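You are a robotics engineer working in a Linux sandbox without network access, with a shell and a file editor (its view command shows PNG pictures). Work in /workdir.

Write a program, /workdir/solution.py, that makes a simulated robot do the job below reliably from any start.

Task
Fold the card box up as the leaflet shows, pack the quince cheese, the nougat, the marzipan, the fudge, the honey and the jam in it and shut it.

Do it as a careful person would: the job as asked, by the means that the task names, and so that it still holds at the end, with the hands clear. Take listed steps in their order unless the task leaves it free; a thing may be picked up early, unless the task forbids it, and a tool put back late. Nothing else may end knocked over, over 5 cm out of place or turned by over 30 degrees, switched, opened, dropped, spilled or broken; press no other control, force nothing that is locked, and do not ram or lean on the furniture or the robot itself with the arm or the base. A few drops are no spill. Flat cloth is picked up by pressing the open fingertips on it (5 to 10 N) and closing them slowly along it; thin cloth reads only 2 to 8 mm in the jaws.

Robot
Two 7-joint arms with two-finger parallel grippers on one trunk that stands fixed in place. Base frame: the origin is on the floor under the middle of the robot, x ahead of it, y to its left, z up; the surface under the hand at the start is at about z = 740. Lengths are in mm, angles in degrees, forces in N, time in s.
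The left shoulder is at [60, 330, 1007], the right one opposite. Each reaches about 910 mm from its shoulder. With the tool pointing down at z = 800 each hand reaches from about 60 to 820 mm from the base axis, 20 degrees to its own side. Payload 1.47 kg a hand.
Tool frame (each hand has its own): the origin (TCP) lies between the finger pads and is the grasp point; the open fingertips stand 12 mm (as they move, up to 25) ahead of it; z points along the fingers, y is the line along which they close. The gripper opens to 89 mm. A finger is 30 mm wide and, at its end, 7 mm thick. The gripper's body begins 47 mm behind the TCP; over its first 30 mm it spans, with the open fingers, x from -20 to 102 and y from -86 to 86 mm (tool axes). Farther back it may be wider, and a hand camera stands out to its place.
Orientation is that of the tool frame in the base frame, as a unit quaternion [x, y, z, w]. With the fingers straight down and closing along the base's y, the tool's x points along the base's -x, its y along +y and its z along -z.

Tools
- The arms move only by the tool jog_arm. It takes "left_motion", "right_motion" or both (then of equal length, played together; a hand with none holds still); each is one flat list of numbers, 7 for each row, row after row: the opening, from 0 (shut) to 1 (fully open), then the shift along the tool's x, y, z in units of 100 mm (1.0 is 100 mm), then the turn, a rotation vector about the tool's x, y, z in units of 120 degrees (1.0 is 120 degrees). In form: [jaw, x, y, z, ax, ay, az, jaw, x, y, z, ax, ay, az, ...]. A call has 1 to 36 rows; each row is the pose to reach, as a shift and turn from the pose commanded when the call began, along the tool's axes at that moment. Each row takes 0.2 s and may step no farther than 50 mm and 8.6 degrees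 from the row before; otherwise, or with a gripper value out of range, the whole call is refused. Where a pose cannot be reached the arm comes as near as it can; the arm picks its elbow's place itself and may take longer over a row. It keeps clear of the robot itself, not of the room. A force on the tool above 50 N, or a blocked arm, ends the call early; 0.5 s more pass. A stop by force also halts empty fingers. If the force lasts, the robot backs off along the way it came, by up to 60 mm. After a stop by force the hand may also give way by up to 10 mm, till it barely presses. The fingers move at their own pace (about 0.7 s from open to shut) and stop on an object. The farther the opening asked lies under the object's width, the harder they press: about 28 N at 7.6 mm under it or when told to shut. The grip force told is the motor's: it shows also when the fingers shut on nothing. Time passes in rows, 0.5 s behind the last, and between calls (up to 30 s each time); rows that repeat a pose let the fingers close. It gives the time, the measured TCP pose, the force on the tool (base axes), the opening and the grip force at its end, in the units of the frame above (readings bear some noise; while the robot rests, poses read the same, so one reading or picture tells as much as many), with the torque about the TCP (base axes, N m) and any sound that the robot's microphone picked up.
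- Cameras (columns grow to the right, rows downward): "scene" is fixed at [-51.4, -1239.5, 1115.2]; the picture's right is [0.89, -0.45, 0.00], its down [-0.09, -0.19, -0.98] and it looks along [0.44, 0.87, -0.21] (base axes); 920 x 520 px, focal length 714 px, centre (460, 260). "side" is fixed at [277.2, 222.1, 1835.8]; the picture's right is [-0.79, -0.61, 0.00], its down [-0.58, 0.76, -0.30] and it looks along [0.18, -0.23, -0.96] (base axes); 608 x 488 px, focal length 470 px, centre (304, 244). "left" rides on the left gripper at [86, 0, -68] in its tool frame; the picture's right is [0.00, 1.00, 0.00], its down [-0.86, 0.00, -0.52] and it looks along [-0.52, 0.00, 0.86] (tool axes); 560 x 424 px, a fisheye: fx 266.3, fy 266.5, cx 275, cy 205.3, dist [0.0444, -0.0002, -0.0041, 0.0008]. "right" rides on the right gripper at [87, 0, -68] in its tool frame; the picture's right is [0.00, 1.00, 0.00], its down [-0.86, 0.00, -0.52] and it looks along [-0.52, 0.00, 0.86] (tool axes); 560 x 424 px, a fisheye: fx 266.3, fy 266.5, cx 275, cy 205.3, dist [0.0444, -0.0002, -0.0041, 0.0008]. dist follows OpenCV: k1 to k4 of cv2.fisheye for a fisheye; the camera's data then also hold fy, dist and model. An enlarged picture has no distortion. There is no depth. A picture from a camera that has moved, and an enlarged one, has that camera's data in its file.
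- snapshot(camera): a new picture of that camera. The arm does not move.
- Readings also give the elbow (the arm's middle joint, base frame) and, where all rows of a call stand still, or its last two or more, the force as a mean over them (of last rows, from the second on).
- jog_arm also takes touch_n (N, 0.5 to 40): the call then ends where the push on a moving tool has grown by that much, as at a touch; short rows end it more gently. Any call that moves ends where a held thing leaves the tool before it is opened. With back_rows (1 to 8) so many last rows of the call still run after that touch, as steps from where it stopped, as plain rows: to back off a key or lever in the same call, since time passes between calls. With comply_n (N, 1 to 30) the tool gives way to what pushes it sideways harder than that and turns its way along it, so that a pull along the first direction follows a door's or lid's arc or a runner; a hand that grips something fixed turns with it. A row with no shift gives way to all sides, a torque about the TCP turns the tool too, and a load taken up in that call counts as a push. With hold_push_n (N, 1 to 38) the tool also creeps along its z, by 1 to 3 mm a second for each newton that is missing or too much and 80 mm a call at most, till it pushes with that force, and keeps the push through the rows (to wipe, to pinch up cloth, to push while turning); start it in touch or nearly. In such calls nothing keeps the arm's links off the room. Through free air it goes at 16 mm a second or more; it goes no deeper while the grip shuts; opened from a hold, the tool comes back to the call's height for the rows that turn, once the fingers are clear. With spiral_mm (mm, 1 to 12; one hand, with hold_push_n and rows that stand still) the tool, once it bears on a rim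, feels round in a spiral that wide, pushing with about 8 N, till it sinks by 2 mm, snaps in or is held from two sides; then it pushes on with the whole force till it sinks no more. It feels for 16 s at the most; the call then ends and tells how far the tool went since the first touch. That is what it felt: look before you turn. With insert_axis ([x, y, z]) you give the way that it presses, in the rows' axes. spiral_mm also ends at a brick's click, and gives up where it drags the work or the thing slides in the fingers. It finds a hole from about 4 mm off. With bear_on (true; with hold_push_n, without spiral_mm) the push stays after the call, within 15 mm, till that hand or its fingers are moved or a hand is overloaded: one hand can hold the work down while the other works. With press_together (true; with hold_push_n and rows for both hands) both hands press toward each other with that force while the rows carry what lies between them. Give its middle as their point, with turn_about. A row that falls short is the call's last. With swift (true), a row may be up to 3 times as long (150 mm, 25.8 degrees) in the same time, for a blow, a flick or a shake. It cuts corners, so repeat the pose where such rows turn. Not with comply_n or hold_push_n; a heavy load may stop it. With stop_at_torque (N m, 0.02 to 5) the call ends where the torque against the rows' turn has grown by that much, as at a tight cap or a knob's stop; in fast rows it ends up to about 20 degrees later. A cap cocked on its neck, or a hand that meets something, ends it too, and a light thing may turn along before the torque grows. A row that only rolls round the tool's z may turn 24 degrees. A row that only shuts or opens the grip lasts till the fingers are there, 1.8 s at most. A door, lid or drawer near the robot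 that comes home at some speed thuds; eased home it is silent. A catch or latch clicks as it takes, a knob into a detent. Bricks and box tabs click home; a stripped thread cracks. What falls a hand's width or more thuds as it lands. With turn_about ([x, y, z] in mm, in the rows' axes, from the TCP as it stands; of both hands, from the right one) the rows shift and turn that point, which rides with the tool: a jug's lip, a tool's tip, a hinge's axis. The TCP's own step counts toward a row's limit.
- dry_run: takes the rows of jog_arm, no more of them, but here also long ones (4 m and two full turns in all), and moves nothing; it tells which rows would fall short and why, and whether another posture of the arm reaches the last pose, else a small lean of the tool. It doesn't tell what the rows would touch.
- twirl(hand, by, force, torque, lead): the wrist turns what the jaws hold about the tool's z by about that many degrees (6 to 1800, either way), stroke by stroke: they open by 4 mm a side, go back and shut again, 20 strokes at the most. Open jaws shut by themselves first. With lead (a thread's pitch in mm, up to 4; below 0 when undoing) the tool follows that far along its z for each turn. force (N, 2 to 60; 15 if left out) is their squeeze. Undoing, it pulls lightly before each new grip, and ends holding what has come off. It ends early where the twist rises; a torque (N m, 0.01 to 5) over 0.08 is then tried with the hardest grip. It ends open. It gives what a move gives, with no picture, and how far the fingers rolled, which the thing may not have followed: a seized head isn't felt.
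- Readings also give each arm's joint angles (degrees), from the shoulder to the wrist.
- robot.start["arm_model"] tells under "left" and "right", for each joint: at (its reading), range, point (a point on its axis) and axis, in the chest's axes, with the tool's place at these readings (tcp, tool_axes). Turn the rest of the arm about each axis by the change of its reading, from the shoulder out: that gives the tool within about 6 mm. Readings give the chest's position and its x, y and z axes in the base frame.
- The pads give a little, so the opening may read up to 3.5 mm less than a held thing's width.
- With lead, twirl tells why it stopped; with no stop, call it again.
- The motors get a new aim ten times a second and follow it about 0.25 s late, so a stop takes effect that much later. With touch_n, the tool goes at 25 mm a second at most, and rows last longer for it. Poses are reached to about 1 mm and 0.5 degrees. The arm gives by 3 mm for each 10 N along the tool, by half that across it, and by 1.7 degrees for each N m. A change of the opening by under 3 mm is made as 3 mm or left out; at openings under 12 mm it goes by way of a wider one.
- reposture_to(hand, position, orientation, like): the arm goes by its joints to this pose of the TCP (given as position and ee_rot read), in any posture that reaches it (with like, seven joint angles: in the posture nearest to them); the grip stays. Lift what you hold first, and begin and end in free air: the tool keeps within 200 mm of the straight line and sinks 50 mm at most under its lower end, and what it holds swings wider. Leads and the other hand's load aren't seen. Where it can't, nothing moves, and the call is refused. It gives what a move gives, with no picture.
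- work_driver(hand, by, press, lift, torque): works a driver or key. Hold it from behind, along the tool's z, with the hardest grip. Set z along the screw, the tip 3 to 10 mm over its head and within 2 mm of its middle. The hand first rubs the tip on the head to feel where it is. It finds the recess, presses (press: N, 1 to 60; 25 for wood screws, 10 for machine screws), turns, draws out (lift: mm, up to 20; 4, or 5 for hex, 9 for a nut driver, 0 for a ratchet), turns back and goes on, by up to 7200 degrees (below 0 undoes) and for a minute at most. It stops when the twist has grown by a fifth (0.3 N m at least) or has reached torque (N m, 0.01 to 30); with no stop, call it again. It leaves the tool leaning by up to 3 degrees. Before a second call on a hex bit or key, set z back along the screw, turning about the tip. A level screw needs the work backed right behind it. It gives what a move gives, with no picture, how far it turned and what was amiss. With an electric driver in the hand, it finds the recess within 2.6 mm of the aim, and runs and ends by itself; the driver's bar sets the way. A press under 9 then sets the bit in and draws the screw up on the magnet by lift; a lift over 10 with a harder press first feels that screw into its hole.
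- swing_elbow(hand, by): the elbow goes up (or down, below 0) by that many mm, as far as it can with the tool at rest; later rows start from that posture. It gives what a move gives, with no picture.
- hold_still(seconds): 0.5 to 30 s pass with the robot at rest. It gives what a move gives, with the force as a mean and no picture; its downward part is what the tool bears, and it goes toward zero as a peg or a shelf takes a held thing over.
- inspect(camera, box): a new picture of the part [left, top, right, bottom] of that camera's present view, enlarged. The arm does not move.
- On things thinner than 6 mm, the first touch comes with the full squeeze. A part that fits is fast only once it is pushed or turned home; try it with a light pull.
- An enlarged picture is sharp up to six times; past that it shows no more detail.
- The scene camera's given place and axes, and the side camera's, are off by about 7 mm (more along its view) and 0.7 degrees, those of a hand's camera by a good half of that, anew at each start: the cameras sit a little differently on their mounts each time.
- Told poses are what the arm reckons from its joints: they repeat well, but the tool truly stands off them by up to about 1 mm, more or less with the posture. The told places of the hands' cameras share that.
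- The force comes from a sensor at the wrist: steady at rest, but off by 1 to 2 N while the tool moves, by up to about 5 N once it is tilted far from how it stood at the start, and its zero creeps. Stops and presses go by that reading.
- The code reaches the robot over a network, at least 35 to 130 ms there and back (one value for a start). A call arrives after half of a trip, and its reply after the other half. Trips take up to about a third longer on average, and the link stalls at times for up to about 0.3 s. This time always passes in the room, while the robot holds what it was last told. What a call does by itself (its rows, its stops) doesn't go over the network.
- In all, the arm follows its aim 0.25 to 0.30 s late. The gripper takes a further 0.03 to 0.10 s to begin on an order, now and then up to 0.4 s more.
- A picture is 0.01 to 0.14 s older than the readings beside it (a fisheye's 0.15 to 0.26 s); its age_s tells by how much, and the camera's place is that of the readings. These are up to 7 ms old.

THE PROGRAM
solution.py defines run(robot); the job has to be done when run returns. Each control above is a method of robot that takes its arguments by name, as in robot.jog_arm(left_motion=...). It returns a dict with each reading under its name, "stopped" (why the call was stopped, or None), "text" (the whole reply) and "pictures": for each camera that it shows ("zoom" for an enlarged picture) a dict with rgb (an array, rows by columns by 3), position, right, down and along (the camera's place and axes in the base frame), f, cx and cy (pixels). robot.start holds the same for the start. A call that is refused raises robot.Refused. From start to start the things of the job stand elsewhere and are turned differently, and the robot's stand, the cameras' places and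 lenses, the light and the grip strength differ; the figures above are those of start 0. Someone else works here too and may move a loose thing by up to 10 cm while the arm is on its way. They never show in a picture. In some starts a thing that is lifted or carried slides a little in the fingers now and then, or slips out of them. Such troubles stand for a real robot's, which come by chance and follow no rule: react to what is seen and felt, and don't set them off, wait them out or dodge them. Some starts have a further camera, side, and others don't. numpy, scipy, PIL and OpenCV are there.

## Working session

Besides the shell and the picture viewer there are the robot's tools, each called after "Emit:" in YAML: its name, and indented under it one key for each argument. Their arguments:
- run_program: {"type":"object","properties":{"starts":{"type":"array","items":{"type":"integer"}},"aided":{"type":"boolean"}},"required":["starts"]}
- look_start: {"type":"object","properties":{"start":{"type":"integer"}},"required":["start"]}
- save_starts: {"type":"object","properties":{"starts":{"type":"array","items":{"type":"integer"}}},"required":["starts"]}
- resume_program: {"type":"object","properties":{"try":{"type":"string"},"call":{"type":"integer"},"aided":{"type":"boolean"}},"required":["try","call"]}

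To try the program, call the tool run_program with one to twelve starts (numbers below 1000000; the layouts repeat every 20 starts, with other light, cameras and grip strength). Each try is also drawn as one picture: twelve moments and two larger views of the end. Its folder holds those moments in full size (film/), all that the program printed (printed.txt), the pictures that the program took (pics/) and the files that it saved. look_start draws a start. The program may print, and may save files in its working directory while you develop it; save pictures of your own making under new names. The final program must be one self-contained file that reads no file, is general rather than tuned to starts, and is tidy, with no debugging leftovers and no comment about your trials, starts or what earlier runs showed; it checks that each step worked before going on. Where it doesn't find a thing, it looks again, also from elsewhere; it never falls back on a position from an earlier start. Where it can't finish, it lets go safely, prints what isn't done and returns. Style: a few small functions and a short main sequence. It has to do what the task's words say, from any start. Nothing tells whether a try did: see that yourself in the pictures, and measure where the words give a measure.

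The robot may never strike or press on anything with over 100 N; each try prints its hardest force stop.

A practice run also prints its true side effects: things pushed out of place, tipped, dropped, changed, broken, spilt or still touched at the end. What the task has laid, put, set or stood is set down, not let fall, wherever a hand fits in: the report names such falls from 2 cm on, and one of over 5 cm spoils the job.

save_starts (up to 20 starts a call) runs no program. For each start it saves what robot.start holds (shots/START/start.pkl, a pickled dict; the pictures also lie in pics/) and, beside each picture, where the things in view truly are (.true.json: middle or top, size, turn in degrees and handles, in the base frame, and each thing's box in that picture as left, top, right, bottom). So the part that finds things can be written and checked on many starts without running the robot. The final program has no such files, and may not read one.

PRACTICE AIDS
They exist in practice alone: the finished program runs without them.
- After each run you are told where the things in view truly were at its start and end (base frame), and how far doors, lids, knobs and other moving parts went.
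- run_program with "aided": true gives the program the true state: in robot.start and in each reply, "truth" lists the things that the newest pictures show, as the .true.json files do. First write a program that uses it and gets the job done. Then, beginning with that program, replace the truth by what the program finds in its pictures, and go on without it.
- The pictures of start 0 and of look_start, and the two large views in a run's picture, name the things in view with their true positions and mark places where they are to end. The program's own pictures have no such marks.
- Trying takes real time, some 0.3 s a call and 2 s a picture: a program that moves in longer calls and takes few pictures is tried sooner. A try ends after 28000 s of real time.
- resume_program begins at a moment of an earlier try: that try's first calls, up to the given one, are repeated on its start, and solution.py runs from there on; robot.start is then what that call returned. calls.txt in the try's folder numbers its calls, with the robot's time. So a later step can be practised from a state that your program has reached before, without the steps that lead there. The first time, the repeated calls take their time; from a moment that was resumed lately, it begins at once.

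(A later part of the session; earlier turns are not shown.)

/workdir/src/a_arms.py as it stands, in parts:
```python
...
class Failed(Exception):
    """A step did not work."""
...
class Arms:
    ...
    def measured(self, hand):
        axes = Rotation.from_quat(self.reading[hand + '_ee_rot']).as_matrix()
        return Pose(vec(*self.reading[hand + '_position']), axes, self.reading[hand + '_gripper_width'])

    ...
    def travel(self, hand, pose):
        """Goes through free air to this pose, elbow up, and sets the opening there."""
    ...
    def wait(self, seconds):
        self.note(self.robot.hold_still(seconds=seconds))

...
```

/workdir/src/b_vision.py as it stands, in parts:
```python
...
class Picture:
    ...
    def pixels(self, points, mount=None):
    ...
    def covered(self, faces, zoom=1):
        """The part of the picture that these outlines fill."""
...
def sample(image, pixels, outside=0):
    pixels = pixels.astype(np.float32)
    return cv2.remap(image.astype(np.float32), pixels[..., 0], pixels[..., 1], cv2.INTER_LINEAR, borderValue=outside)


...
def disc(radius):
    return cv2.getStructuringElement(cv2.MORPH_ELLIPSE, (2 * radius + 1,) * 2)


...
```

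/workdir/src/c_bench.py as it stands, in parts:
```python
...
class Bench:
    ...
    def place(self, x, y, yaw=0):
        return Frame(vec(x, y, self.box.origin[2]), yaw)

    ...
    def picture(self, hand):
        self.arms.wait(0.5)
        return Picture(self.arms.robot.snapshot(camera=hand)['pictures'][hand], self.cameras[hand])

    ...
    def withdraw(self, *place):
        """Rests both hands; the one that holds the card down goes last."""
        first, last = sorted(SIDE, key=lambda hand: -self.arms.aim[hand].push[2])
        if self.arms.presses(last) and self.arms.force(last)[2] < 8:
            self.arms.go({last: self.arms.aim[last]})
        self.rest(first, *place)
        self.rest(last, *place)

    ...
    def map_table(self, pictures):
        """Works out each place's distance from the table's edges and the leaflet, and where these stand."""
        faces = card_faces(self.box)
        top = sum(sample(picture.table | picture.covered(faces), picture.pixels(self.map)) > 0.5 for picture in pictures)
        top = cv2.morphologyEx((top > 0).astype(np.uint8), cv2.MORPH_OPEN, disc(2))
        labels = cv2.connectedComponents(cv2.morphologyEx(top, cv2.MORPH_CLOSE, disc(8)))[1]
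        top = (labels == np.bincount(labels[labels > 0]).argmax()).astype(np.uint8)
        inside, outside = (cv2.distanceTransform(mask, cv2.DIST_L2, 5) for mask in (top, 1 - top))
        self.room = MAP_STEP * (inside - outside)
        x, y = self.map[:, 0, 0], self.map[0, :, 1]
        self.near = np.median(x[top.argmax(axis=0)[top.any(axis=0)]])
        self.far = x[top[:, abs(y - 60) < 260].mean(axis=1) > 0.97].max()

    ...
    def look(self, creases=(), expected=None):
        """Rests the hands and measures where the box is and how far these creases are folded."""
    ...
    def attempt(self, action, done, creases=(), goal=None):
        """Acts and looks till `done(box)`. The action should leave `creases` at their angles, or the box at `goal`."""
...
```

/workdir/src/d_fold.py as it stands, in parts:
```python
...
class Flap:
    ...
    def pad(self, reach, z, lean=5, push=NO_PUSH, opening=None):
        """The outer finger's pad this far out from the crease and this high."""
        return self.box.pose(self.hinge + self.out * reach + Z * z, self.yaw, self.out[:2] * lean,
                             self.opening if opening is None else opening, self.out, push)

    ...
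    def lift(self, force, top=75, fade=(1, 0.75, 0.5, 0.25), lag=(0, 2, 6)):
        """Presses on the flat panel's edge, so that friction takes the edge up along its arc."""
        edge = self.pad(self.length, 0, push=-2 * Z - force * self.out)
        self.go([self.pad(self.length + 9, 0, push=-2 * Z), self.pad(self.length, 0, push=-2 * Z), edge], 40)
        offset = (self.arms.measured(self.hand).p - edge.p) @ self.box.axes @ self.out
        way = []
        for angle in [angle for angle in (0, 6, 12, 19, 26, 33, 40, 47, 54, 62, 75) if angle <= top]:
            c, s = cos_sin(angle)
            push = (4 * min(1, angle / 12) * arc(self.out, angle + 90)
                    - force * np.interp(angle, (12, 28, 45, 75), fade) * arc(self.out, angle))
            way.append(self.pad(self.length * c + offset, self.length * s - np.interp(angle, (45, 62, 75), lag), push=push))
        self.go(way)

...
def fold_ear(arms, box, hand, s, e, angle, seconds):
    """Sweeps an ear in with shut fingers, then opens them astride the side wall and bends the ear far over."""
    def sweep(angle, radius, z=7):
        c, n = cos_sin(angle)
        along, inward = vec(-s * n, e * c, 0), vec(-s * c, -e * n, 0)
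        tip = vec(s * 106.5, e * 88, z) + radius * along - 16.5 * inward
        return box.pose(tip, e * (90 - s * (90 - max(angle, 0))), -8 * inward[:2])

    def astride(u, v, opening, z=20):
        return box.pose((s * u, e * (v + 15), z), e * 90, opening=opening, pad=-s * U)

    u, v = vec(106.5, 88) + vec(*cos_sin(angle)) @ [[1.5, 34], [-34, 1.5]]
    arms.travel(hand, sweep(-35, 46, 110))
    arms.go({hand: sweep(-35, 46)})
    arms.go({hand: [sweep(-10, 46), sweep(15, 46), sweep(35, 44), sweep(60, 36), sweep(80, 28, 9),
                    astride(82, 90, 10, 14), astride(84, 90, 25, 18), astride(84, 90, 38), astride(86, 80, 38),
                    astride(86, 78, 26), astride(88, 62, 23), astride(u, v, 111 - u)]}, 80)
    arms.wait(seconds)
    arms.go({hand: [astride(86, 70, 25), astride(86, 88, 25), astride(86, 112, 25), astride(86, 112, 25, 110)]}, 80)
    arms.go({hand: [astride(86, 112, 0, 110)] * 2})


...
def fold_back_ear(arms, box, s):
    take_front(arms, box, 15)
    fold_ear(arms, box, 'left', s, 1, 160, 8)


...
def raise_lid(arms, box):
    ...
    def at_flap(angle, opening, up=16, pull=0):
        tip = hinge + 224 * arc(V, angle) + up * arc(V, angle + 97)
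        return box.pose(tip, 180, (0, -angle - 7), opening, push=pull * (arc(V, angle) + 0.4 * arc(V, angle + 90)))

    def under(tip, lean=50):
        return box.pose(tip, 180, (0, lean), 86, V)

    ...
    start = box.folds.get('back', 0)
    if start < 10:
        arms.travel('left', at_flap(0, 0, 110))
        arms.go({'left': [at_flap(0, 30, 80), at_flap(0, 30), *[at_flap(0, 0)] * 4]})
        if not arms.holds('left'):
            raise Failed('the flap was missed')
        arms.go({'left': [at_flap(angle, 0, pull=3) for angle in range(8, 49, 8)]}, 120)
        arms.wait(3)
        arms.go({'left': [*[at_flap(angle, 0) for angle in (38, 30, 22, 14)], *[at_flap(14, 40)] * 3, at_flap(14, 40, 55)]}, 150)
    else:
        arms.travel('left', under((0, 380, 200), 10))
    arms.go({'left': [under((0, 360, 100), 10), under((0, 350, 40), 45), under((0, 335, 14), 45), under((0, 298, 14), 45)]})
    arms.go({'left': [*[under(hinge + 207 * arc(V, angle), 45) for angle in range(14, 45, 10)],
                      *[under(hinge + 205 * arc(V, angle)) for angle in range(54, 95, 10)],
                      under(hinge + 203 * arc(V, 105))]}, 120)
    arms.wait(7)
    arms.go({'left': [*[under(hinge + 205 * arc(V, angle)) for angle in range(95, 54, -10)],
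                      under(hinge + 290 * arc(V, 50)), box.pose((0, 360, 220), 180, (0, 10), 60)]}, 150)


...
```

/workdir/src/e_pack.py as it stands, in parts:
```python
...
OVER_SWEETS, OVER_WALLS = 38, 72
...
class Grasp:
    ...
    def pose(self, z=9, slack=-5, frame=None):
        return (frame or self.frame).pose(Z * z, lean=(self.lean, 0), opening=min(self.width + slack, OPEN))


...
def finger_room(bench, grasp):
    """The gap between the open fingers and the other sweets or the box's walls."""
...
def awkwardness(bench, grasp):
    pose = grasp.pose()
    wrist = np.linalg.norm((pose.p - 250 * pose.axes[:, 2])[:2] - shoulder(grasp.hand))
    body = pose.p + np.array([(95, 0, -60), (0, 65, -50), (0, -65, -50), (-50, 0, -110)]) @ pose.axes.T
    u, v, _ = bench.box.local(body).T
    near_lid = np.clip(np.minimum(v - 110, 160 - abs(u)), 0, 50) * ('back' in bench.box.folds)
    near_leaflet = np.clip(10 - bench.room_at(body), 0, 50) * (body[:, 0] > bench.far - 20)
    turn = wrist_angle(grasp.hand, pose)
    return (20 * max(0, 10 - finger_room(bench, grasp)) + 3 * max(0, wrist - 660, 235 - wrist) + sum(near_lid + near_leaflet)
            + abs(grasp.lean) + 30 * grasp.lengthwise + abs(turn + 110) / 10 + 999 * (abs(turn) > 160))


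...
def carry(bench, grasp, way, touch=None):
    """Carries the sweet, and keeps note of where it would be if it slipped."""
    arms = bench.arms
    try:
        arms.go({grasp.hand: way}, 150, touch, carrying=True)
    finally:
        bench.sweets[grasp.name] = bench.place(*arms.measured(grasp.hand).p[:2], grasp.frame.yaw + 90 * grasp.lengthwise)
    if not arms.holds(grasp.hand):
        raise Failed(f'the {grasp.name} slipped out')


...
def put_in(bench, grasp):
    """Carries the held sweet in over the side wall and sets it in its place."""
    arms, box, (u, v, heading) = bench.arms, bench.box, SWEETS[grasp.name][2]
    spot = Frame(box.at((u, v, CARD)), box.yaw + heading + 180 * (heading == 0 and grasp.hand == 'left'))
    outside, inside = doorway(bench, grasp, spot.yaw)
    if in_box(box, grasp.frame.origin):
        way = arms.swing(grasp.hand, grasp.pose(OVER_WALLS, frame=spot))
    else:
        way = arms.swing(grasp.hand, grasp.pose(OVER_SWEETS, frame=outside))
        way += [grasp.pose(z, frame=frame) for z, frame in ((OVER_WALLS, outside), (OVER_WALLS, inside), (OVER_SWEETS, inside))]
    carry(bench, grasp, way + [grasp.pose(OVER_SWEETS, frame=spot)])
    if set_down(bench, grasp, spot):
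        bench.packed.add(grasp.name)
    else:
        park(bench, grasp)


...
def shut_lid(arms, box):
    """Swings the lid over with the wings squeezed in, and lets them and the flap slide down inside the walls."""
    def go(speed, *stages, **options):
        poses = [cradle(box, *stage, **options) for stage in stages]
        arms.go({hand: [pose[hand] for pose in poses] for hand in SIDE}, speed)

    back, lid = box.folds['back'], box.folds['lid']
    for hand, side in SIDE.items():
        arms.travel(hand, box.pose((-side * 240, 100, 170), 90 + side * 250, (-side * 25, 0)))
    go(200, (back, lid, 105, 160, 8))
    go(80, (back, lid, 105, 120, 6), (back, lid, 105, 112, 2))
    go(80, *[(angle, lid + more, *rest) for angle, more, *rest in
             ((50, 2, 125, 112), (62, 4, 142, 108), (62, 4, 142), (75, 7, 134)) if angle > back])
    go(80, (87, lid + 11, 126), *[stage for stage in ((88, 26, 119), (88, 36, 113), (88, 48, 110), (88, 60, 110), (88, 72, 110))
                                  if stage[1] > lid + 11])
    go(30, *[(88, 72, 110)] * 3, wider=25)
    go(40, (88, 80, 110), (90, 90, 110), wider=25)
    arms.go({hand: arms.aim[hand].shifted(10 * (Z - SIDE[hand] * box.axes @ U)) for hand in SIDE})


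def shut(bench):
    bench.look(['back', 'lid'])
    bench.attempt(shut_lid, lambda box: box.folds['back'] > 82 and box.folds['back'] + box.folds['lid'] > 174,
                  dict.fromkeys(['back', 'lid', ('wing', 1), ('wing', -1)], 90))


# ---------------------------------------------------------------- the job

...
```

```bash
cd /workdir && cat src/harness.py && for r in runs/062* runs/063* runs/064*; do echo $r; grep -E "^LOOK" $r/log.txt | tail -2 | cut -c1-420; done; nproc; free -g
```

```text
# ---- dev harness
import sys, json, pickle, traceback
np.set_printoptions(precision=1, suppress=True, linewidth=220)
LOG=open('log.txt','w'); FULL=open('full.txt','w'); TRUTH={}; NOW={}; N=[0]; SHOTS=[]
def log(*a): print(*a,file=LOG,flush=True)
def fm(v,d=0): return '('+','.join(f'{x:.{d}f}' for x in v)+')'
SHORT={'left side':'Ls','right side':'Rs','left front ear':'Lfe','right front ear':'Rfe','left back ear':'Lbe','right back ear':'Rbe','front wall':'fw','wall top':'wt','inner wall':'iw','back wall':'bw','lid':'lid','lid flap':'flap','left lid wing':'Lw','right lid wing':'Rw'}
def note(r):
    if r.get('truth'):
        NOW.clear(); NOW.update({t['name']:t for t in r['truth']}); TRUTH.update(NOW)
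class Spy:
    def __init__(s,robot):
        s.r=robot; s.Refused=robot.Refused; s.start=dict(robot.start); s.start.setdefault('arm_model',MODEL); note(s.start)
    def __getattr__(s,name):
        def f(**k):
            N[0]+=1
            try: r=getattr(s.r,name)(**k)
            except s.Refused as e: log('REFUSED',name,str(e)[:200]); raise
            note(r); print(f'#{N[0]}',name,r['text'],file=FULL,flush=True)
            if name=='snapshot': SHOTS.append((N[0],where(),k['camera'],r['pictures'][k['camera']],dict(TRUTH),*[(b.box.origin,b.box.yaw,dict(b.box.folds),b.cameras[k['camera']].mount,b.cameras[k['camera']].table_tint) for b in BENCH if k['camera'] in SIDE]))
            return r
        return f
def where():
    st=[f for f in traceback.extract_stack() if f.name not in ('where','f','go','travel','wait','wrapped','state','snapshot','run','_run','<module>','rise','bend','picture') and f.filename==where.__code__.co_filename]
    return f'{st[-1].name}:{st[-1].lineno}' if st else '?'
LAST={}
def state(A,tag=''):
    b=TRUTH.get('card box',{}); r=A.reading; a=[]
    for n,t in sorted(NOW.items()):
        if 'now' in t and abs(t['now']-LAST.get(n,0))>1.5: a.append(f"{SHORT.get(n[9:],n)}={t['now']:.0f}"); LAST[n]=t['now']
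    e=''
    for h in SIDE:
        d=A.measured(h).p-A.aim[h].p; F=A.force(h); D=np.linalg.norm(A.measured(h).p-A.sent[h].p); q=r[h+'_joint angles']
        lim=[f'j{i+1}={q[i]:.0f}' for i,(lo,hi) in enumerate(A.model[h]['range']) if min(q[i]-lo,hi-q[i])<6]
        e+=f' {h[0].upper()}:'+(f'e{fm(d)}' if np.linalg.norm(d)>1.5 else '')+(f'F{fm(F)}' if np.linalg.norm(F)>1.5 else '')+f"w{r[h+'_gripper_width']:.0f}"+(f' D{D:.0f}' if D>24 else '')+''.join(' '+x for x in lim)
    snd=[l for l in r['text'].split('\n') if 'heard' in l or 'out of reach' in l]
    log(f"#{N[0]} t{r['time_s']:.0f} {where()}{tag} | {fm(b.get('centre',[0])[:2])}y{b.get('yaw',0):.0f}{' TILT%d'%b['tilt'] if b.get('tilt') else ''} {' '.join(a)} |{e}",(r['stopped'] or '')[:70],*[x[:170] for x in snd])
def spy_on(name):
    old=getattr(Arms,name)
    def wrapped(self,*a,**k):
        try: return old(self,*a,**k)
        finally:
            if not(name=='wait' and a[0]<=.5): state(self,{'go':'','travel':' T','wait':' W'}[name])
    setattr(Arms,name,wrapped)
for _n in ('go','travel','wait'): spy_on(_n)
def zoom(A,name,P,w=400,cam='scene'):
    R=A.robot; sc=R.start.get('pictures',{}).get(cam) or R.snapshot(camera=cam)['pictures'][cam]
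    d=np.array(P)-sc['position']; c=np.array([sc['cx'],sc['cy']])+sc['f']*np.array([d@sc['right'],d@sc['down']])/(d@sc['along']); h=w*sc['f']/np.linalg.norm(d)/2
    H,W=sc['rgb'].shape[:2]; a=W/H
    r=R.inspect(camera=cam,box=[max(0,c[0]-h),max(0,c[1]-h/a),min(W,c[0]+h),min(H,c[1]+h/a)])
    cv2.imwrite(f'z_{N[0]:03d}_{name}.png',r['pictures']['zoom']['rgb'][:,:,::-1])
def true_box(folds={}):
    b=TRUTH['card box']; return Frame(vec(*b['centre'][:2],740),b['yaw'],dict(folds))
LONG={v:k for k,v in SHORT.items()}
KEY={'front':'fw','rim':'wt','inner':'iw','back':'bw','lid':'lid','flap':'flap',('side',1):'Rs',('side',-1):'Ls',('wing',1):'Rw',('wing',-1):'Lw',('ear',1,-1):'Rfe',('ear',-1,-1):'Lfe',('ear',1,1):'Rbe',('ear',-1,1):'Lbe'}
BENCH=[]
def boxline(b,which=()):
    t=TRUTH.get('card box'); s=f'box{fm(b.box.origin,1)}y{b.box.yaw:.1f}'
    if t: s+=f" err{fm(b.box.local(vec(*t['centre']))[:2],1)}"
    for k,a in b.box.folds.items():
        if k in which:
            s+=f' {KEY[k]}={a:.0f}'; t=NOW.get('card box '+LONG[KEY[k]])
            if t: s+=f"/{t['now']:.0f}"
    return s
def after(cls,name,f):
    old=getattr(cls,name) if cls else globals()[name]
    def wrapped(*a,**k):
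        r=old(*a,**k); f(r,*a); return r
    setattr(cls,name,wrapped) if cls else globals().__setitem__(name,wrapped)
SHARE=[0]
after(Bench,'__init__',lambda r,b,*a: BENCH.append(b))
after(None,'fit_card',lambda r,*a: SHARE.__setitem__(0,r[1]))
STATES={}
def plain(f): return (f.origin.tolist(),float(f.yaw),dict(f.folds))
def save(b): return dict(box=plain(b.box),sweets={n:plain(f) for n,f in b.sweets.items()},room=b.room.astype(np.int16),near=float(b.near),far=float(b.far),cams={h:(c.mount.copy(),c.table_tint) for h,c in b.cameras.items()},extra={k:v for k,v in vars(b).items() if k in ('packed','sizes')})
def restore(robot):
    import base64,zlib
    s=pickle.loads(zlib.decompress(base64.b64decode(STATE))); b=Bench(robot); F=lambda t: Frame(vec(*t[0]),t[1],t[2])
    b.box=F(s['box']); b.sweets={n:F(t) for n,t in s['sweets'].items()}; b.room=s['room'].astype(np.float32); b.near=s['near']; b.far=s['far']
    for h,(m,t) in s['cams'].items(): b.cameras[h].mount=m; b.cameras[h].table_tint=t
    vars(b).update(s.get('extra',{}))
    for h in SIDE:
        if b.arms.sent[h].opening<2: b.arms.sent[h].opening=b.arms.aim[h].opening=0
    return b
def looked(r,b,*a):
    log('LOOK',f'#{N[0]} {SHARE[0]:.2f}',boxline(b,a[0] if a else ())); STATES[N[0]]=save(b); pickle.dump(STATES,open('states.pkl','wb'))
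after(Bench,'look',looked)
after(Bench,'survey',lambda r,b: log('SURVEY',f'{SHARE[0]:.2f}',boxline(b),b.near,b.far,*[fm(c.mount,1) for c in b.cameras.values()]))
def sweetline(r,b,*a):
    s=''
    for n in r:
        f=b.sweets[n]; t=TRUTH.get(n); s+=f' {n[:3]}{fm(f.origin[:2])}y{f.yaw:.0f}'
        if t: s+='e'+fm((vec(*t['centre'])-f.origin)[:2])+('' if SWEETS[n][0]==TIN else f"{(t['yaw']+90*(SWEETS[n][0]==BAR)-f.yaw+90)%180-90:+.0f}")
    log('SWEETS',f'#{N[0]}',s)
after(Bench,'note_sweets',sweetline)
_print=print
def print(*a,**k):
    _print(*a,**k)
    if not k:
        log('PRINT',*a)
        if BENCH: zoom(BENCH[0].arms,'print',BENCH[0].box.at((0,30,40)),700)
_run=globals().get('run')
def run(robot):
    try: (globals().get('experiment') or _run)(Spy(robot))
    except Exception: log('EXC',traceback.format_exc()[-900:])
    finally: pickle.dump([s for s in SHOTS if s[2] in SIDE],open('shots.pkl','wb'))
runs/062_start11
LOOK #62 0.95 box(419.6,18.2,740.2)y-1.6 err(-0.6,-0.2) Rbe=91/94
LOOK #80 0.97 box(419.0,16.9,740.2)y-1.5 err(-1.0,0.1) Rbe=92/94 Lbe=90/93
runs/063_start11
LOOK #435 0.85 box(377.6,20.2,740.2)y-89.9 err(0.2,-0.6) Rbe=96/94 Lbe=95/93 Rw=61/63 Lw=73/61 flap=139 bw=37 lid=7
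LOOK #454 0.96 box(366.4,20.5,740.2)y-89.8 err(0.5,-0.4) Rbe=96/94 Lbe=95/93 Rw=90/88 Lw=90/88 flap=139 bw=91 lid=89/89
runs/064_start0
LOOK #569 0.78 box(432.7,14.3,740.3)y-89.2 err(-1.6,2.3) Rw=90/88 Lw=90/88 bw=87 lid=86/91
LOOK #587 0.81 box(425.5,12.6,740.3)y-89.1 err(-1.4,2.5) Rw=90/88 Lw=90/88 bw=87 lid=89
runs/064_start18
LOOK #546 0.80 box(281.3,21.8,739.8)y-89.9 err(0.8,-0.3) bw=37 lid=7
LOOK #565 0.95 box(266.7,20.7,739.8)y-89.3 err(0.7,2.3) Rw=90/88 Lw=90/88 bw=87 lid=92/89
2
               total        used        free      shared  buff/cache   available
Mem:               3           0           3           0           0           3
Swap:              0           0           0
```

```bash
cd /workdir && python3 - <<'EOF'
import re
p='src/d_fold.py'; s=open(p).read()
old=s[s.index("    arms.go({hand: [sweep(-10, 46)"):s.index("    arms.wait(seconds)")]
new='''    arms.go({hand: [sweep(-10, 46), sweep(15, 46), sweep(35, 44), sweep(60, 36), sweep(80, 28, 9),
                    astride(82, 93, 10, 14), astride(84, 93, 25, 18), *[astride(84, 93, 38)] * 3]}, 80)
    arms.go({hand: [astride(86, 80, 38), astride(86, 78, 26), astride(88, 62, 23), astride(u, v, 110 - u)]}, 80)
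'''
s=s.replace(old,new).replace("fold_ear(arms, box, 'left', s, 1, 160, 8)","fold_ear(arms, box, 'left', s, 1, 164, 8)")
open(p,'w').write(s)
p='src/e_pack.py'; s=open(p).read()
old=s[s.index("def shut(bench):"):s.index("# ---------------------------------------------------------------- the job")]
new='''def looks_shut(box):
    return box.folds['back'] + box.folds['lid'] > 163 and min(box.folds['wing', s] for s in (1, -1)) > 65


def press_lid(arms, box):
    """Presses the lid's front down; tells whether it came level with the walls."""
    def tip(z):
        return box.pose((0, -55, z), 60)

    arms.travel('right', tip(140))
    arms.go({'right': tip(80)})
    arms.go({'right': tip(53)}, touch=15)
    return arms.measured('right').p[2] < tip(58).p[2]


def shut(bench):
    for _ in range(3):
        bench.look(['back', 'lid'])
        bench.attempt(shut_lid, looks_shut, dict.fromkeys(['back', 'lid', ('wing', 1), ('wing', -1)], 90))
        if press_lid(bench.arms, bench.box):
            return bench.withdraw()
    raise Failed('the lid did not go home')


'''
s=s.replace(old,new); open(p,'w').write(s)
EOF
dev/mk dev; awk 'length>120{print FILENAME": "FNR": "length}' src/[a-e]_*.py
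```

```text
src/c_bench.py: 91: 121
src/d_fold.py: 118: 124
src/d_fold.py: 275: 129
src/d_fold.py: 278: 124
src/e_pack.py: 50: 125
src/e_pack.py: 99: 121
src/e_pack.py: 165: 128
src/e_pack.py: 258: 128
```

```bash
cd /workdir && python3 - <<'EOF'
def sub(p,pairs):
    s=open(p).read()
    for a,b in pairs:
        assert s.count(a)==1,(p,a)
        s=s.replace(a,b)
    open(p,'w').write(s)
sub('src/c_bench.py',[("""        top = sum(sample(picture.table | picture.covered(faces), picture.pixels(self.map)) > 0.5 for picture in pictures)
        top = cv2.morphologyEx((top > 0).astype(np.uint8), cv2.MORPH_OPEN, disc(2))
""","""        views = [sample(picture.table | picture.covered(faces), picture.pixels(self.map)) for picture in pictures]
        top = cv2.morphologyEx((np.max(views, axis=0) > 0.5).astype(np.uint8), cv2.MORPH_OPEN, disc(2))
""")])
sub('src/d_fold.py',[("""            way.append(self.pad(self.length * c + offset, self.length * s - np.interp(angle, (45, 62, 75), lag), push=push))
""","""            height = self.length * s - np.interp(angle, (45, 62, 75), lag)
            way.append(self.pad(self.length * c + offset, height, push=push))
"""),
("""        arms.go({'left': [*[at_flap(angle, 0) for angle in (38, 30, 22, 14)], *[at_flap(14, 40)] * 3, at_flap(14, 40, 55)]}, 150)
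""","""        arms.go({'left': [*[at_flap(angle, 0) for angle in (38, 30, 22, 14)],
                          *[at_flap(14, 40)] * 3, at_flap(14, 40, 55)]}, 150)
"""),
("""    arms.go({'left': [under((0, 360, 100), 10), under((0, 350, 40), 45), under((0, 335, 14), 45), under((0, 298, 14), 45)]})
""","""    arms.go({'left': [under((0, 360, 100), 10), *[under((0, v, z), 45) for v, z in ((350, 40), (335, 14), (298, 14))]]})
""")])
sub('src/e_pack.py',[("""    return (20 * max(0, 10 - finger_room(bench, grasp)) + 3 * max(0, wrist - 660, 235 - wrist) + sum(near_lid + near_leaflet)
            + abs(grasp.lean) + 30 * grasp.lengthwise + abs(turn + 110) / 10 + 999 * (abs(turn) > 160))
""","""    return (20 * max(0, 10 - finger_room(bench, grasp)) + sum(near_lid + near_leaflet)
            + 3 * max(0, wrist - 660, 235 - wrist) + abs(turn + 110) / 10 + 999 * (abs(turn) > 160)
            + abs(grasp.lean) + 30 * grasp.lengthwise)
"""),
("""        bench.sweets[grasp.name] = bench.place(*arms.measured(grasp.hand).p[:2], grasp.frame.yaw + 90 * grasp.lengthwise)
""","""        x, y, _ = arms.measured(grasp.hand).p
        bench.sweets[grasp.name] = bench.place(x, y, grasp.frame.yaw + 90 * grasp.lengthwise)
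"""),
("""        way += [grasp.pose(z, frame=frame) for z, frame in ((OVER_WALLS, outside), (OVER_WALLS, inside), (OVER_SWEETS, inside))]
""","""        way += [grasp.pose(OVER_WALLS, frame=outside), grasp.pose(OVER_WALLS, frame=inside),
                grasp.pose(OVER_SWEETS, frame=inside)]
"""),
("""    go(80, (87, lid + 11, 126), *[stage for stage in ((88, 26, 119), (88, 36, 113), (88, 48, 110), (88, 60, 110), (88, 72, 110))
                                  if stage[1] > lid + 11])
""","""    go(80, (87, lid + 11, 126), *[(88, angle, along) for angle, along in
                                  ((26, 119), (36, 113), (48, 110), (60, 110), (72, 110)) if angle > lid + 11])
""")])
EOF
dev/mk dev; awk 'length>120{print FILENAME": "FNR": "length}' src/[a-e]_*.py; python3 -m pyflakes src/a_arms.py 2>&1 | head -3
```

```text
python3.13: No module named pyflakes
```

Emit:
run_program:
  starts: [39,29,24,21]
  aided: true

```text
start 39: the program ran to its end; ended at 1151 s after 597 calls; force stops 1, the hardest at 50 N; side effects: none; picture: runs/065_start39/film.png
truly, at the start (base frame, mm): card box middle [609.0, -163.0, 741.0], turned 35.0 degrees; quince cheese middle [497.0, 241.0, 750.0], turned -143.0 degrees; card box inside top [608.0, -161.0, 743.0], turned 35.0 degrees; nougat middle [557.0, 365.0, 749.0], turned 151.0 degrees; marzipan middle [719.0, 207.0, 749.0], turned -9.0 degrees; fudge middle [425.0, -330.0, 750.0], turned -88.0 degrees; honey middle [744.0, -416.0, 751.0], turned -162.0 degrees; jam middle [553.0, -427.0, 751.0], turned 103.0 degrees; card box left side middle [502.0, -239.0, 741.0], turned to 0.0 degrees (shut 90.0, open 0.0); card box left front ear middle [570.0, -335.0, 741.0], turned to -0.0 degrees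 (shut 90.0, open 0.0); card box left back ear middle [434.0, -144.0, 741.0], turned to 0.0 degrees (shut 90.0, open 0.0); card box lid flap middle [415.0, 112.0, 741.0], turned to 0.0 degrees (shut 90.0, open 0.0); card box lid middle [477.0, 24.0, 741.0], turned to -0.0 degrees (shut 90.0, open 0.0); card box left lid wing middle [376.0, -43.0, 741.0], turned to 0.0 degrees (shut 90.0, open 0.0); card box front wall middle [677.0, -259.0, 741.0], turned to -0.0 degrees (shut 90.0, open 0.0); card box back wall middle [542.0, -67.0, 741.0], turned to -0.0 degrees (shut 90.0, open 0.0)
truly, at the end (base frame, mm): card box middle [426.0, 18.0, 741.0], turned -92.0 degrees; quince cheese middle [469.0, -37.0, 753.0], turned 178.0 degrees; card box inside top [428.0, 18.0, 743.0], turned -92.0 degrees; nougat middle [465.0, 81.0, 752.0], turned 88.0 degrees; marzipan middle [465.0, 27.0, 752.0], turned -92.0 degrees; fudge middle [392.0, 82.0, 753.0], turned -2.0 degrees; honey middle [388.0, 18.0, 754.0], turned -118.0 degrees; jam middle [387.0, -41.0, 754.0], turned 86.0 degrees; card box left lid wing middle [431.0, 121.0, 771.0], turned to 87.9 degrees (shut 90.0, open 0.0); card box left side middle [430.0, 125.0, 767.0], turned to 89.7 degrees (shut 90.0, open 0.0); card box right lid wing middle [423.0, -84.0, 771.0], turned to 87.9 degrees (shut 90.0, open 0.0); card box right side middle [422.0, -88.0, 767.0], turned to 89.7 degrees (shut 90.0, open 0.0); card box left front ear middle [341.0, 99.0, 767.0], turned to 89.6 degrees (shut 90.0, open 0.0); card box left back ear middle [512.0, 94.0, 767.0], turned to 99.8 degrees (shut 90.0, open 0.0); card box right back ear middle [506.0, -63.0, 767.0], turned to 99.8 degrees (shut 90.0, open 0.0); card box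 lid middle [430.0, 18.0, 791.0], turned to 90.4 degrees (shut 90.0, open 0.0)
truly, parts that move: card box left side turns from 90 (shut) to 0 (open) degrees: 0 at the start, 0 to 144.6 on the way, 89.7 at the end; card box left front ear turns from 90 (shut) to 0 (open) degrees: -0 at the start, -23.2 to 147.6 on the way, 89.6 at the end; card box left back ear turns from 90 (shut) to 0 (open) degrees: 0 at the start, -23.1 to 162.5 on the way, 99.8 at the end; card box lid flap turns from 90 (shut) to 0 (open) degrees: 0 at the start, 0 to 161.2 on the way, 95.5 at the end; card box lid turns from 90 (shut) to 0 (open) degrees: -0 at the start, -1 to 90.4 on the way, 90.4 at the end; card box left lid wing turns from 90 (shut) to 0 (open) degrees: 0 at the start, 0 to 108.9 on the way, 87.9 at the end; card box front wall turns from 90 (shut) to 0 (open) degrees: -0 at the start, -0 to 90.4 on the way, 89.5 at the end; card box back wall turns from 90 (shut) to 0 (open) degrees: -0 at the start, -0.1 to 37.4 on the way, 37.4 at the end
Interrupted: stopped in row 3 (right hand): the force on the tool passed its limit at 50 N (the readings are from after the stop); the commanded pose is now the measured one
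The box is folded, packed and shut.

start 29: the program ran to its end; ended at 1125 s after 590 calls; force stops 0; side effects: none; picture: runs/065_start29/film.png
truly, at the start (base frame, mm): card box middle [516.0, 112.0, 741.0], turned -16.0 degrees; quince cheese middle [638.0, 530.0, 750.0], turned -63.0 degrees; card box inside top [517.0, 113.0, 743.0], turned -16.0 degrees; nougat middle [773.0, 389.0, 749.0], turned 51.0 degrees; marzipan middle [375.0, 366.0, 749.0], turned 43.0 degrees; fudge middle [544.0, -312.0, 750.0], turned -159.0 degrees; honey middle [524.0, -183.0, 751.0], turned 148.0 degrees; jam middle [613.0, -179.0, 751.0], turned -178.0 degrees; card box inner wall middle [467.0, -56.0, 741.0], turned to -0.0 degrees (shut 90.0, open 0.0); card box wall top middle [475.0, -28.0, 741.0], turned to -0.0 degrees (shut 90.0, open 0.0); card box front wall middle [483.0, -1.0, 741.0], turned to -0.0 degrees (shut 90.0, open 0.0); card box left front ear middle [356.0, 36.0, 741.0], turned to -0.0 degrees (shut 90.0, open 0.0); card box right front ear middle [609.0, -38.0, 741.0], turned to -0.0 degrees (shut 90.0, open 0.0); card box left back ear middle [423.0, 261.0, 741.0], turned to 0.0 degrees (shut 90.0, open 0.0); card box left lid wing middle [465.0, 369.0, 741.0], turned to 0.0 degrees (shut 90.0, open 0.0); card box back wall middle [549.0, 224.0, 741.0], turned to -0.0 degrees (shut 90.0, open 0.0)
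truly, at the end (base frame, mm): card box middle [409.0, 19.0, 741.0], turned -90.0 degrees; quince cheese middle [456.0, -38.0, 753.0], turned 180.0 degrees; card box inside top [411.0, 19.0, 743.0], turned -90.0 degrees; nougat middle [450.0, 80.0, 752.0], turned -90.0 degrees; marzipan middle [449.0, 27.0, 752.0], turned -90.0 degrees; fudge middle [374.0, 80.0, 753.0], turned 0.0 degrees; honey middle [374.0, 15.0, 754.0], turned 178.0 degrees; jam middle [373.0, -42.0, 754.0], turned 153.0 degrees; card box left lid wing middle [410.0, 122.0, 772.0], turned to 87.9 degrees (shut 90.0, open 0.0); card box left side middle [409.0, 126.0, 767.0], turned to 89.5 degrees (shut 90.0, open 0.0); card box right lid wing middle [410.0, -84.0, 772.0], turned to 87.9 degrees (shut 90.0, open 0.0); card box right side middle [409.0, -88.0, 767.0], turned to 89.8 degrees (shut 90.0, open 0.0); card box left back ear middle [495.0, 97.0, 767.0], turned to 94.9 degrees (shut 90.0, open 0.0); card box left front ear middle [321.0, 96.0, 767.0], turned to 89.6 degrees (shut 90.0, open 0.0); card box lid middle [414.0, 19.0, 792.0], turned to 89.5 degrees (shut 90.0, open 0.0); card box right front ear middle [321.0, -58.0, 767.0], turned to 89.6 degrees (shut 90.0, open 0.0)
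truly, parts that move: card box inner wall turns from 90 (shut) to 0 (open) degrees: -0 at the start, -0 to 108.3 on the way, 91.4 at the end; card box wall top turns from 90 (shut) to 0 (open) degrees: -0 at the start, -0 to 116.2 on the way, 87.8 at the end; card box front wall turns from 90 (shut) to 0 (open) degrees: -0 at the start, -0 to 90.3 on the way, 89.4 at the end; card box left front ear turns from 90 (shut) to 0 (open) degrees: -0 at the start, -24 to 146.4 on the way, 89.6 at the end; card box right front ear turns from 90 (shut) to 0 (open) degrees: -0 at the start, -27.4 to 146.2 on the way, 89.6 at the end; card box left back ear turns from 90 (shut) to 0 (open) degrees: 0 at the start, -23.9 to 162.2 on the way, 94.9 at the end; card box left lid wing turns from 90 (shut) to 0 (open) degrees: 0 at the start, 0 to 112.2 on the way, 87.9 at the end; card box back wall turns from 90 (shut) to 0 (open) degrees: -0 at the start, -0.1 to 37.3 on the way, 37.3 at the end
Interrupted: the jam was not gripped squarely
The box is folded, packed and shut.

start 24: the program ran to its end; ended at 1257 s after 631 calls; force stops 0; side effects: none; picture: runs/065_start24/film.png
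truly, at the start (base frame, mm): card box middle [466.0, -213.0, 741.0], turned 21.0 degrees; quince cheese middle [538.0, 416.0, 750.0], turned 67.0 degrees; card box inside top [465.0, -211.0, 743.0], turned 21.0 degrees; nougat middle [376.0, 282.0, 749.0], turned -29.0 degrees; marzipan middle [634.0, 63.0, 749.0], turned -160.0 degrees; fudge middle [372.0, -470.0, 750.0], turned 27.0 degrees; honey middle [481.0, -515.0, 751.0], turned 162.0 degrees; jam middle [586.0, -492.0, 751.0], turned -115.0 degrees; card box right lid wing middle [496.0, 48.0, 741.0], turned to 0.0 degrees (shut 90.0, open 0.0); card box lid middle [383.0, 1.0, 741.0], turned to -0.0 degrees (shut 90.0, open 0.0); card box right back ear middle [547.0, -57.0, 741.0], turned to 0.0 degrees (shut 90.0, open 0.0); card box back wall middle [424.0, -104.0, 741.0], turned to -0.0 degrees (shut 90.0, open 0.0); card box inner wall middle [528.0, -376.0, 741.0], turned to -0.0 degrees (shut 90.0, open 0.0); card box lid flap middle [345.0, 101.0, 741.0], turned to 0.0 degrees (shut 90.0, open 0.0); card box wall top middle [518.0, -349.0, 741.0], turned to -0.0 degrees (shut 90.0, open 0.0); card box front wall middle [508.0, -323.0, 741.0], turned to -0.0 degrees (shut 90.0, open 0.0)
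truly, at the end (base frame, mm): card box middle [400.0, 20.0, 741.0], turned -90.0 degrees; quince cheese middle [442.0, -37.0, 753.0], turned -1.0 degrees; nougat middle [441.0, 81.0, 752.0], turned -91.0 degrees; marzipan middle [439.0, 27.0, 752.0], turned 89.0 degrees; fudge middle [365.0, 83.0, 753.0], turned 179.0 degrees; honey middle [362.0, 18.0, 754.0], turned -109.0 degrees; jam middle [363.0, -38.0, 754.0], turned -139.0 degrees; card box left lid wing middle [402.0, 123.0, 772.0], turned to 88.0 degrees (shut 90.0, open 0.0); card box left side middle [401.0, 126.0, 767.0], turned to 89.9 degrees (shut 90.0, open 0.0); card box right lid wing middle [401.0, -83.0, 772.0], turned to 87.9 degrees (shut 90.0, open 0.0); card box right side middle [400.0, -87.0, 767.0], turned to 89.8 degrees (shut 90.0, open 0.0); card box left front ear middle [312.0, 98.0, 767.0], turned to 89.6 degrees (shut 90.0, open 0.0); card box left back ear middle [487.0, 97.0, 767.0], turned to 94.5 degrees (shut 90.0, open 0.0); card box lid middle [405.0, 20.0, 792.0], turned to 89.5 degrees (shut 90.0, open 0.0); card box right front ear middle [312.0, -57.0, 767.0], turned to 89.6 degrees (shut 90.0, open 0.0); card box wall top middle [312.0, 20.0, 793.0], turned to 88.4 degrees (shut 90.0, open 0.0)
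truly, parts that move: card box right lid wing turns from 90 (shut) to 0 (open) degrees: 0 at the start, 0 to 118.6 on the way, 87.9 at the end; card box lid turns from 90 (shut) to 0 (open) degrees: -0 at the start, -1.1 to 89.5 on the way, 89.5 at the end; card box right back ear turns from 90 (shut) to 0 (open) degrees: 0 at the start, -26.7 to 165.4 on the way, 94.6 at the end; card box back wall turns from 90 (shut) to 0 (open) degrees: -0 at the start, -0.1 to 37.5 on the way, 37.5 at the end; card box inner wall turns from 90 (shut) to 0 (open) degrees: -0 at the start, -0 to 108.6 on the way, 90.8 at the end; card box lid flap turns from 90 (shut) to 0 (open) degrees: 0 at the start, 0 to 164.5 on the way, 97.2 at the end; card box wall top turns from 90 (shut) to 0 (open) degrees: -0 at the start, -0 to 117.4 on the way, 88.4 at the end; card box front wall turns from 90 (shut) to 0 (open) degrees: -0 at the start, -0 to 90.2 on the way, 89.4 at the end
Interrupted: stopped in row 9 (right hand): the held thing left the tool; the commanded pose is now the measured one
The box is folded, packed and shut.

start 21: the program ran to its end; ended at 5749 s after 3590 calls; force stops 0; side effects: none; picture: runs/065_start21/film.png
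truly, at the start (base frame, mm): card box middle [432.0, -59.0, 741.0], turned -3.0 degrees; quince cheese middle [472.0, 401.0, 750.0], turned 131.0 degrees; card box inside top [432.0, -58.0, 743.0], turned -3.0 degrees; nougat middle [265.0, 110.0, 749.0], turned -8.0 degrees; marzipan middle [678.0, 191.0, 749.0], turned -89.0 degrees; fudge middle [345.0, -472.0, 750.0], turned 120.0 degrees; honey middle [339.0, -341.0, 751.0], turned -175.0 degrees; jam middle [498.0, -430.0, 751.0], turned -40.0 degrees; card box back wall middle [439.0, 58.0, 741.0], turned to -0.0 degrees (shut 90.0, open 0.0); card box lid middle [446.0, 169.0, 741.0], turned to 0.0 degrees (shut 90.0, open 0.0); card box inner wall middle [421.0, -234.0, 741.0], turned to -0.0 degrees (shut 90.0, open 0.0); card box right back ear middle [571.0, 49.0, 741.0], turned to 0.0 degrees (shut 90.0, open 0.0); card box right lid wing middle [568.0, 165.0, 741.0], turned to 0.0 degrees (shut 90.0, open 0.0); card box left back ear middle [307.0, 65.0, 741.0], turned to 0.0 degrees (shut 90.0, open 0.0); card box left lid wing middle [324.0, 180.0, 741.0], turned to 0.0 degrees (shut 90.0, open 0.0); card box wall top middle [423.0, -205.0, 741.0], turned to -0.0 degrees (shut 90.0, open 0.0)
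truly, at the end (base frame, mm): card box middle [432.0, -59.0, 742.0], turned -3.0 degrees; quince cheese middle [416.0, 429.0, 750.0], turned 90.0 degrees; card box inside top [432.0, -58.0, 743.0], turned -3.0 degrees; nougat middle [265.0, 110.0, 749.0], turned -8.0 degrees; marzipan middle [678.0, 191.0, 749.0], turned -89.0 degrees; fudge middle [345.0, -472.0, 750.0], turned 120.0 degrees; honey middle [339.0, -341.0, 751.0], turned -175.0 degrees; jam middle [498.0, -430.0, 751.0], turned -40.0 degrees; card box inner wall middle [421.0, -234.0, 742.0], turned to -0.0 degrees (shut 90.0, open 0.0); card box lid flap middle [452.0, 277.0, 741.0], turned to 0.0 degrees (shut 90.0, open 0.0); card box wall top middle [423.0, -205.0, 742.0], turned to -0.0 degrees (shut 90.0, open 0.0); card box front wall middle [425.0, -176.0, 742.0], turned to 0.0 degrees (shut 90.0, open 0.0); card box lid middle [446.0, 169.0, 741.0], turned to -0.0 degrees (shut 90.0, open 0.0); card box left lid wing middle [324.0, 180.0, 742.0], turned to 0.0 degrees (shut 90.0, open 0.0); card box right front ear middle [557.0, -185.0, 742.0], turned to 0.0 degrees (shut 90.0, open 0.0); card box left front ear middle [293.0, -169.0, 742.0], turned to 0.0 degrees (shut 90.0, open 0.0)
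truly, parts that move: card box back wall turns from 90 (shut) to 0 (open) degrees: -0 at the start, -0 to -0 on the way, -0 at the end; card box lid turns from 90 (shut) to 0 (open) degrees: 0 at the start, 0 to 0 on the way, -0 at the end; card box inner wall turns from 90 (shut) to 0 (open) degrees: -0 at the start, -0 to -0 on the way, -0 at the end; card box right back ear turns from 90 (shut) to 0 (open) degrees: 0 at the start, 0 to 0 on the way, 0 at the end; card box right lid wing turns from 90 (shut) to 0 (open) degrees: 0 at the start, 0 to 0 on the way, 0 at the end; card box left back ear turns from 90 (shut) to 0 (open) degrees: 0 at the start, 0 to 0 on the way, 0 at the end; card box left lid wing turns from 90 (shut) to 0 (open) degrees: 0 at the start, 0 to 0 on the way, 0 at the end; card box wall top turns from 90 (shut) to 0 (open) degrees: -0 at the start, -0 to -0 on the way, -0 at the end
Interrupted: the quince cheese was not gripped squarely
Interrupted: the nougat was not found
Interrupted: the nougat was not found
Interrupted: the nougat was not found
Interrupted: the nougat was not found
Interrupted: the nougat was not found
Interrupted: the nougat was not found
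Interrupted: the nougat was not found
Interrupted: the nougat was not found
Interrupted: the nougat was not found
Interrupted: the nougat was not found
Interrupted: the nougat was not found
Interrupted: the nougat was not found
Interrupted: the nougat was not found
Interrupted: the nougat was not found
Stopped, because the sweets could not be moved aside. Not done: making room, folding the tray, folding the lid, packing the sweets, shutting the box
```

```bash
cd /workdir; for r in runs/065*; do echo == $r; grep -E "^(SURVEY|PRINT|EXC|REFUSED)|passed its|blocked|TILT([3-9]|[0-9][0-9])|j[1-7]=" $r/log.txt | cut -c1-220 | head -30; done
```

```text
== runs/065_start21
SURVEY 0.98 box(430.3,-60.9,740.0)y-3.5 err(1.6,2.0) 230.0 680.0 (-0.4,-3.7,-0.4,-0.3,-0.2,0.3) (-1.0,1.5,-5.7,-0.3,0.2,0.2)
PRINT Interrupted: the quince cheese was not gripped squarely
PRINT Interrupted: the nougat was not found
PRINT Interrupted: the nougat was not found
PRINT Interrupted: the nougat was not found
PRINT Interrupted: the nougat was not found
PRINT Interrupted: the nougat was not found
PRINT Interrupted: the nougat was not found
PRINT Interrupted: the nougat was not found
PRINT Interrupted: the nougat was not found
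PRINT Interrupted: the nougat was not found
PRINT Interrupted: the nougat was not found
PRINT Interrupted: the nougat was not found
PRINT Interrupted: the nougat was not found
PRINT Interrupted: the nougat was not found
PRINT Interrupted: the nougat was not found
PRINT Stopped, because the sweets could not be moved aside. Not done: making room, folding the tray, folding the lid, packing the sweets, shutting the box
== runs/065_start24
SURVEY 0.86 box(466.3,-214.2,740.0)y20.9 err(0.1,1.2) 284.0 758.0 (-0.3,1.1,-3.5,0.2,0.2,0.1) (-1.9,-1.5,-0.1,-0.2,0.0,-0.1)
PRINT Interrupted: stopped in row 9 (right hand): the held thing left the tool; the commanded pose is now the measured one
PRINT The box is folded, packed and shut.
== runs/065_start29
SURVEY 0.97 box(516.7,109.9,740.0)y-16.6 err(-1.3,1.8) 332.0 710.0 (-3.1,0.4,-4.0,-0.1,0.2,0.1) (0.1,1.5,6.0,0.4,0.2,-0.4)
PRINT Interrupted: the jam was not gripped squarely
PRINT The box is folded, packed and shut.
== runs/065_start39
SURVEY 0.86 box(610.6,-161.1,740.0)y35.6 err(-2.4,-0.6) 374.0 782.0 (3.3,0.1,-6.0,0.1,-0.2,-0.2) (0.5,-0.2,0.0,-0.4,0.5,-0.2)
#218 t418 fold_inner_wall:848 | (499,-1)y3 fw=8 iw=8 wt=64 | L:e(1,1,1)F(-0,2,2)w0 R:F(1,-2,-0)w89 stopped in row 3 (right hand): the force on the tool passed its limit 
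PRINT Interrupted: stopped in row 3 (right hand): the force on the tool passed its limit at 50 N (the readings are from after the stop); the commanded pose is now the measured one
PRINT The box is folded, packed and shut.
```

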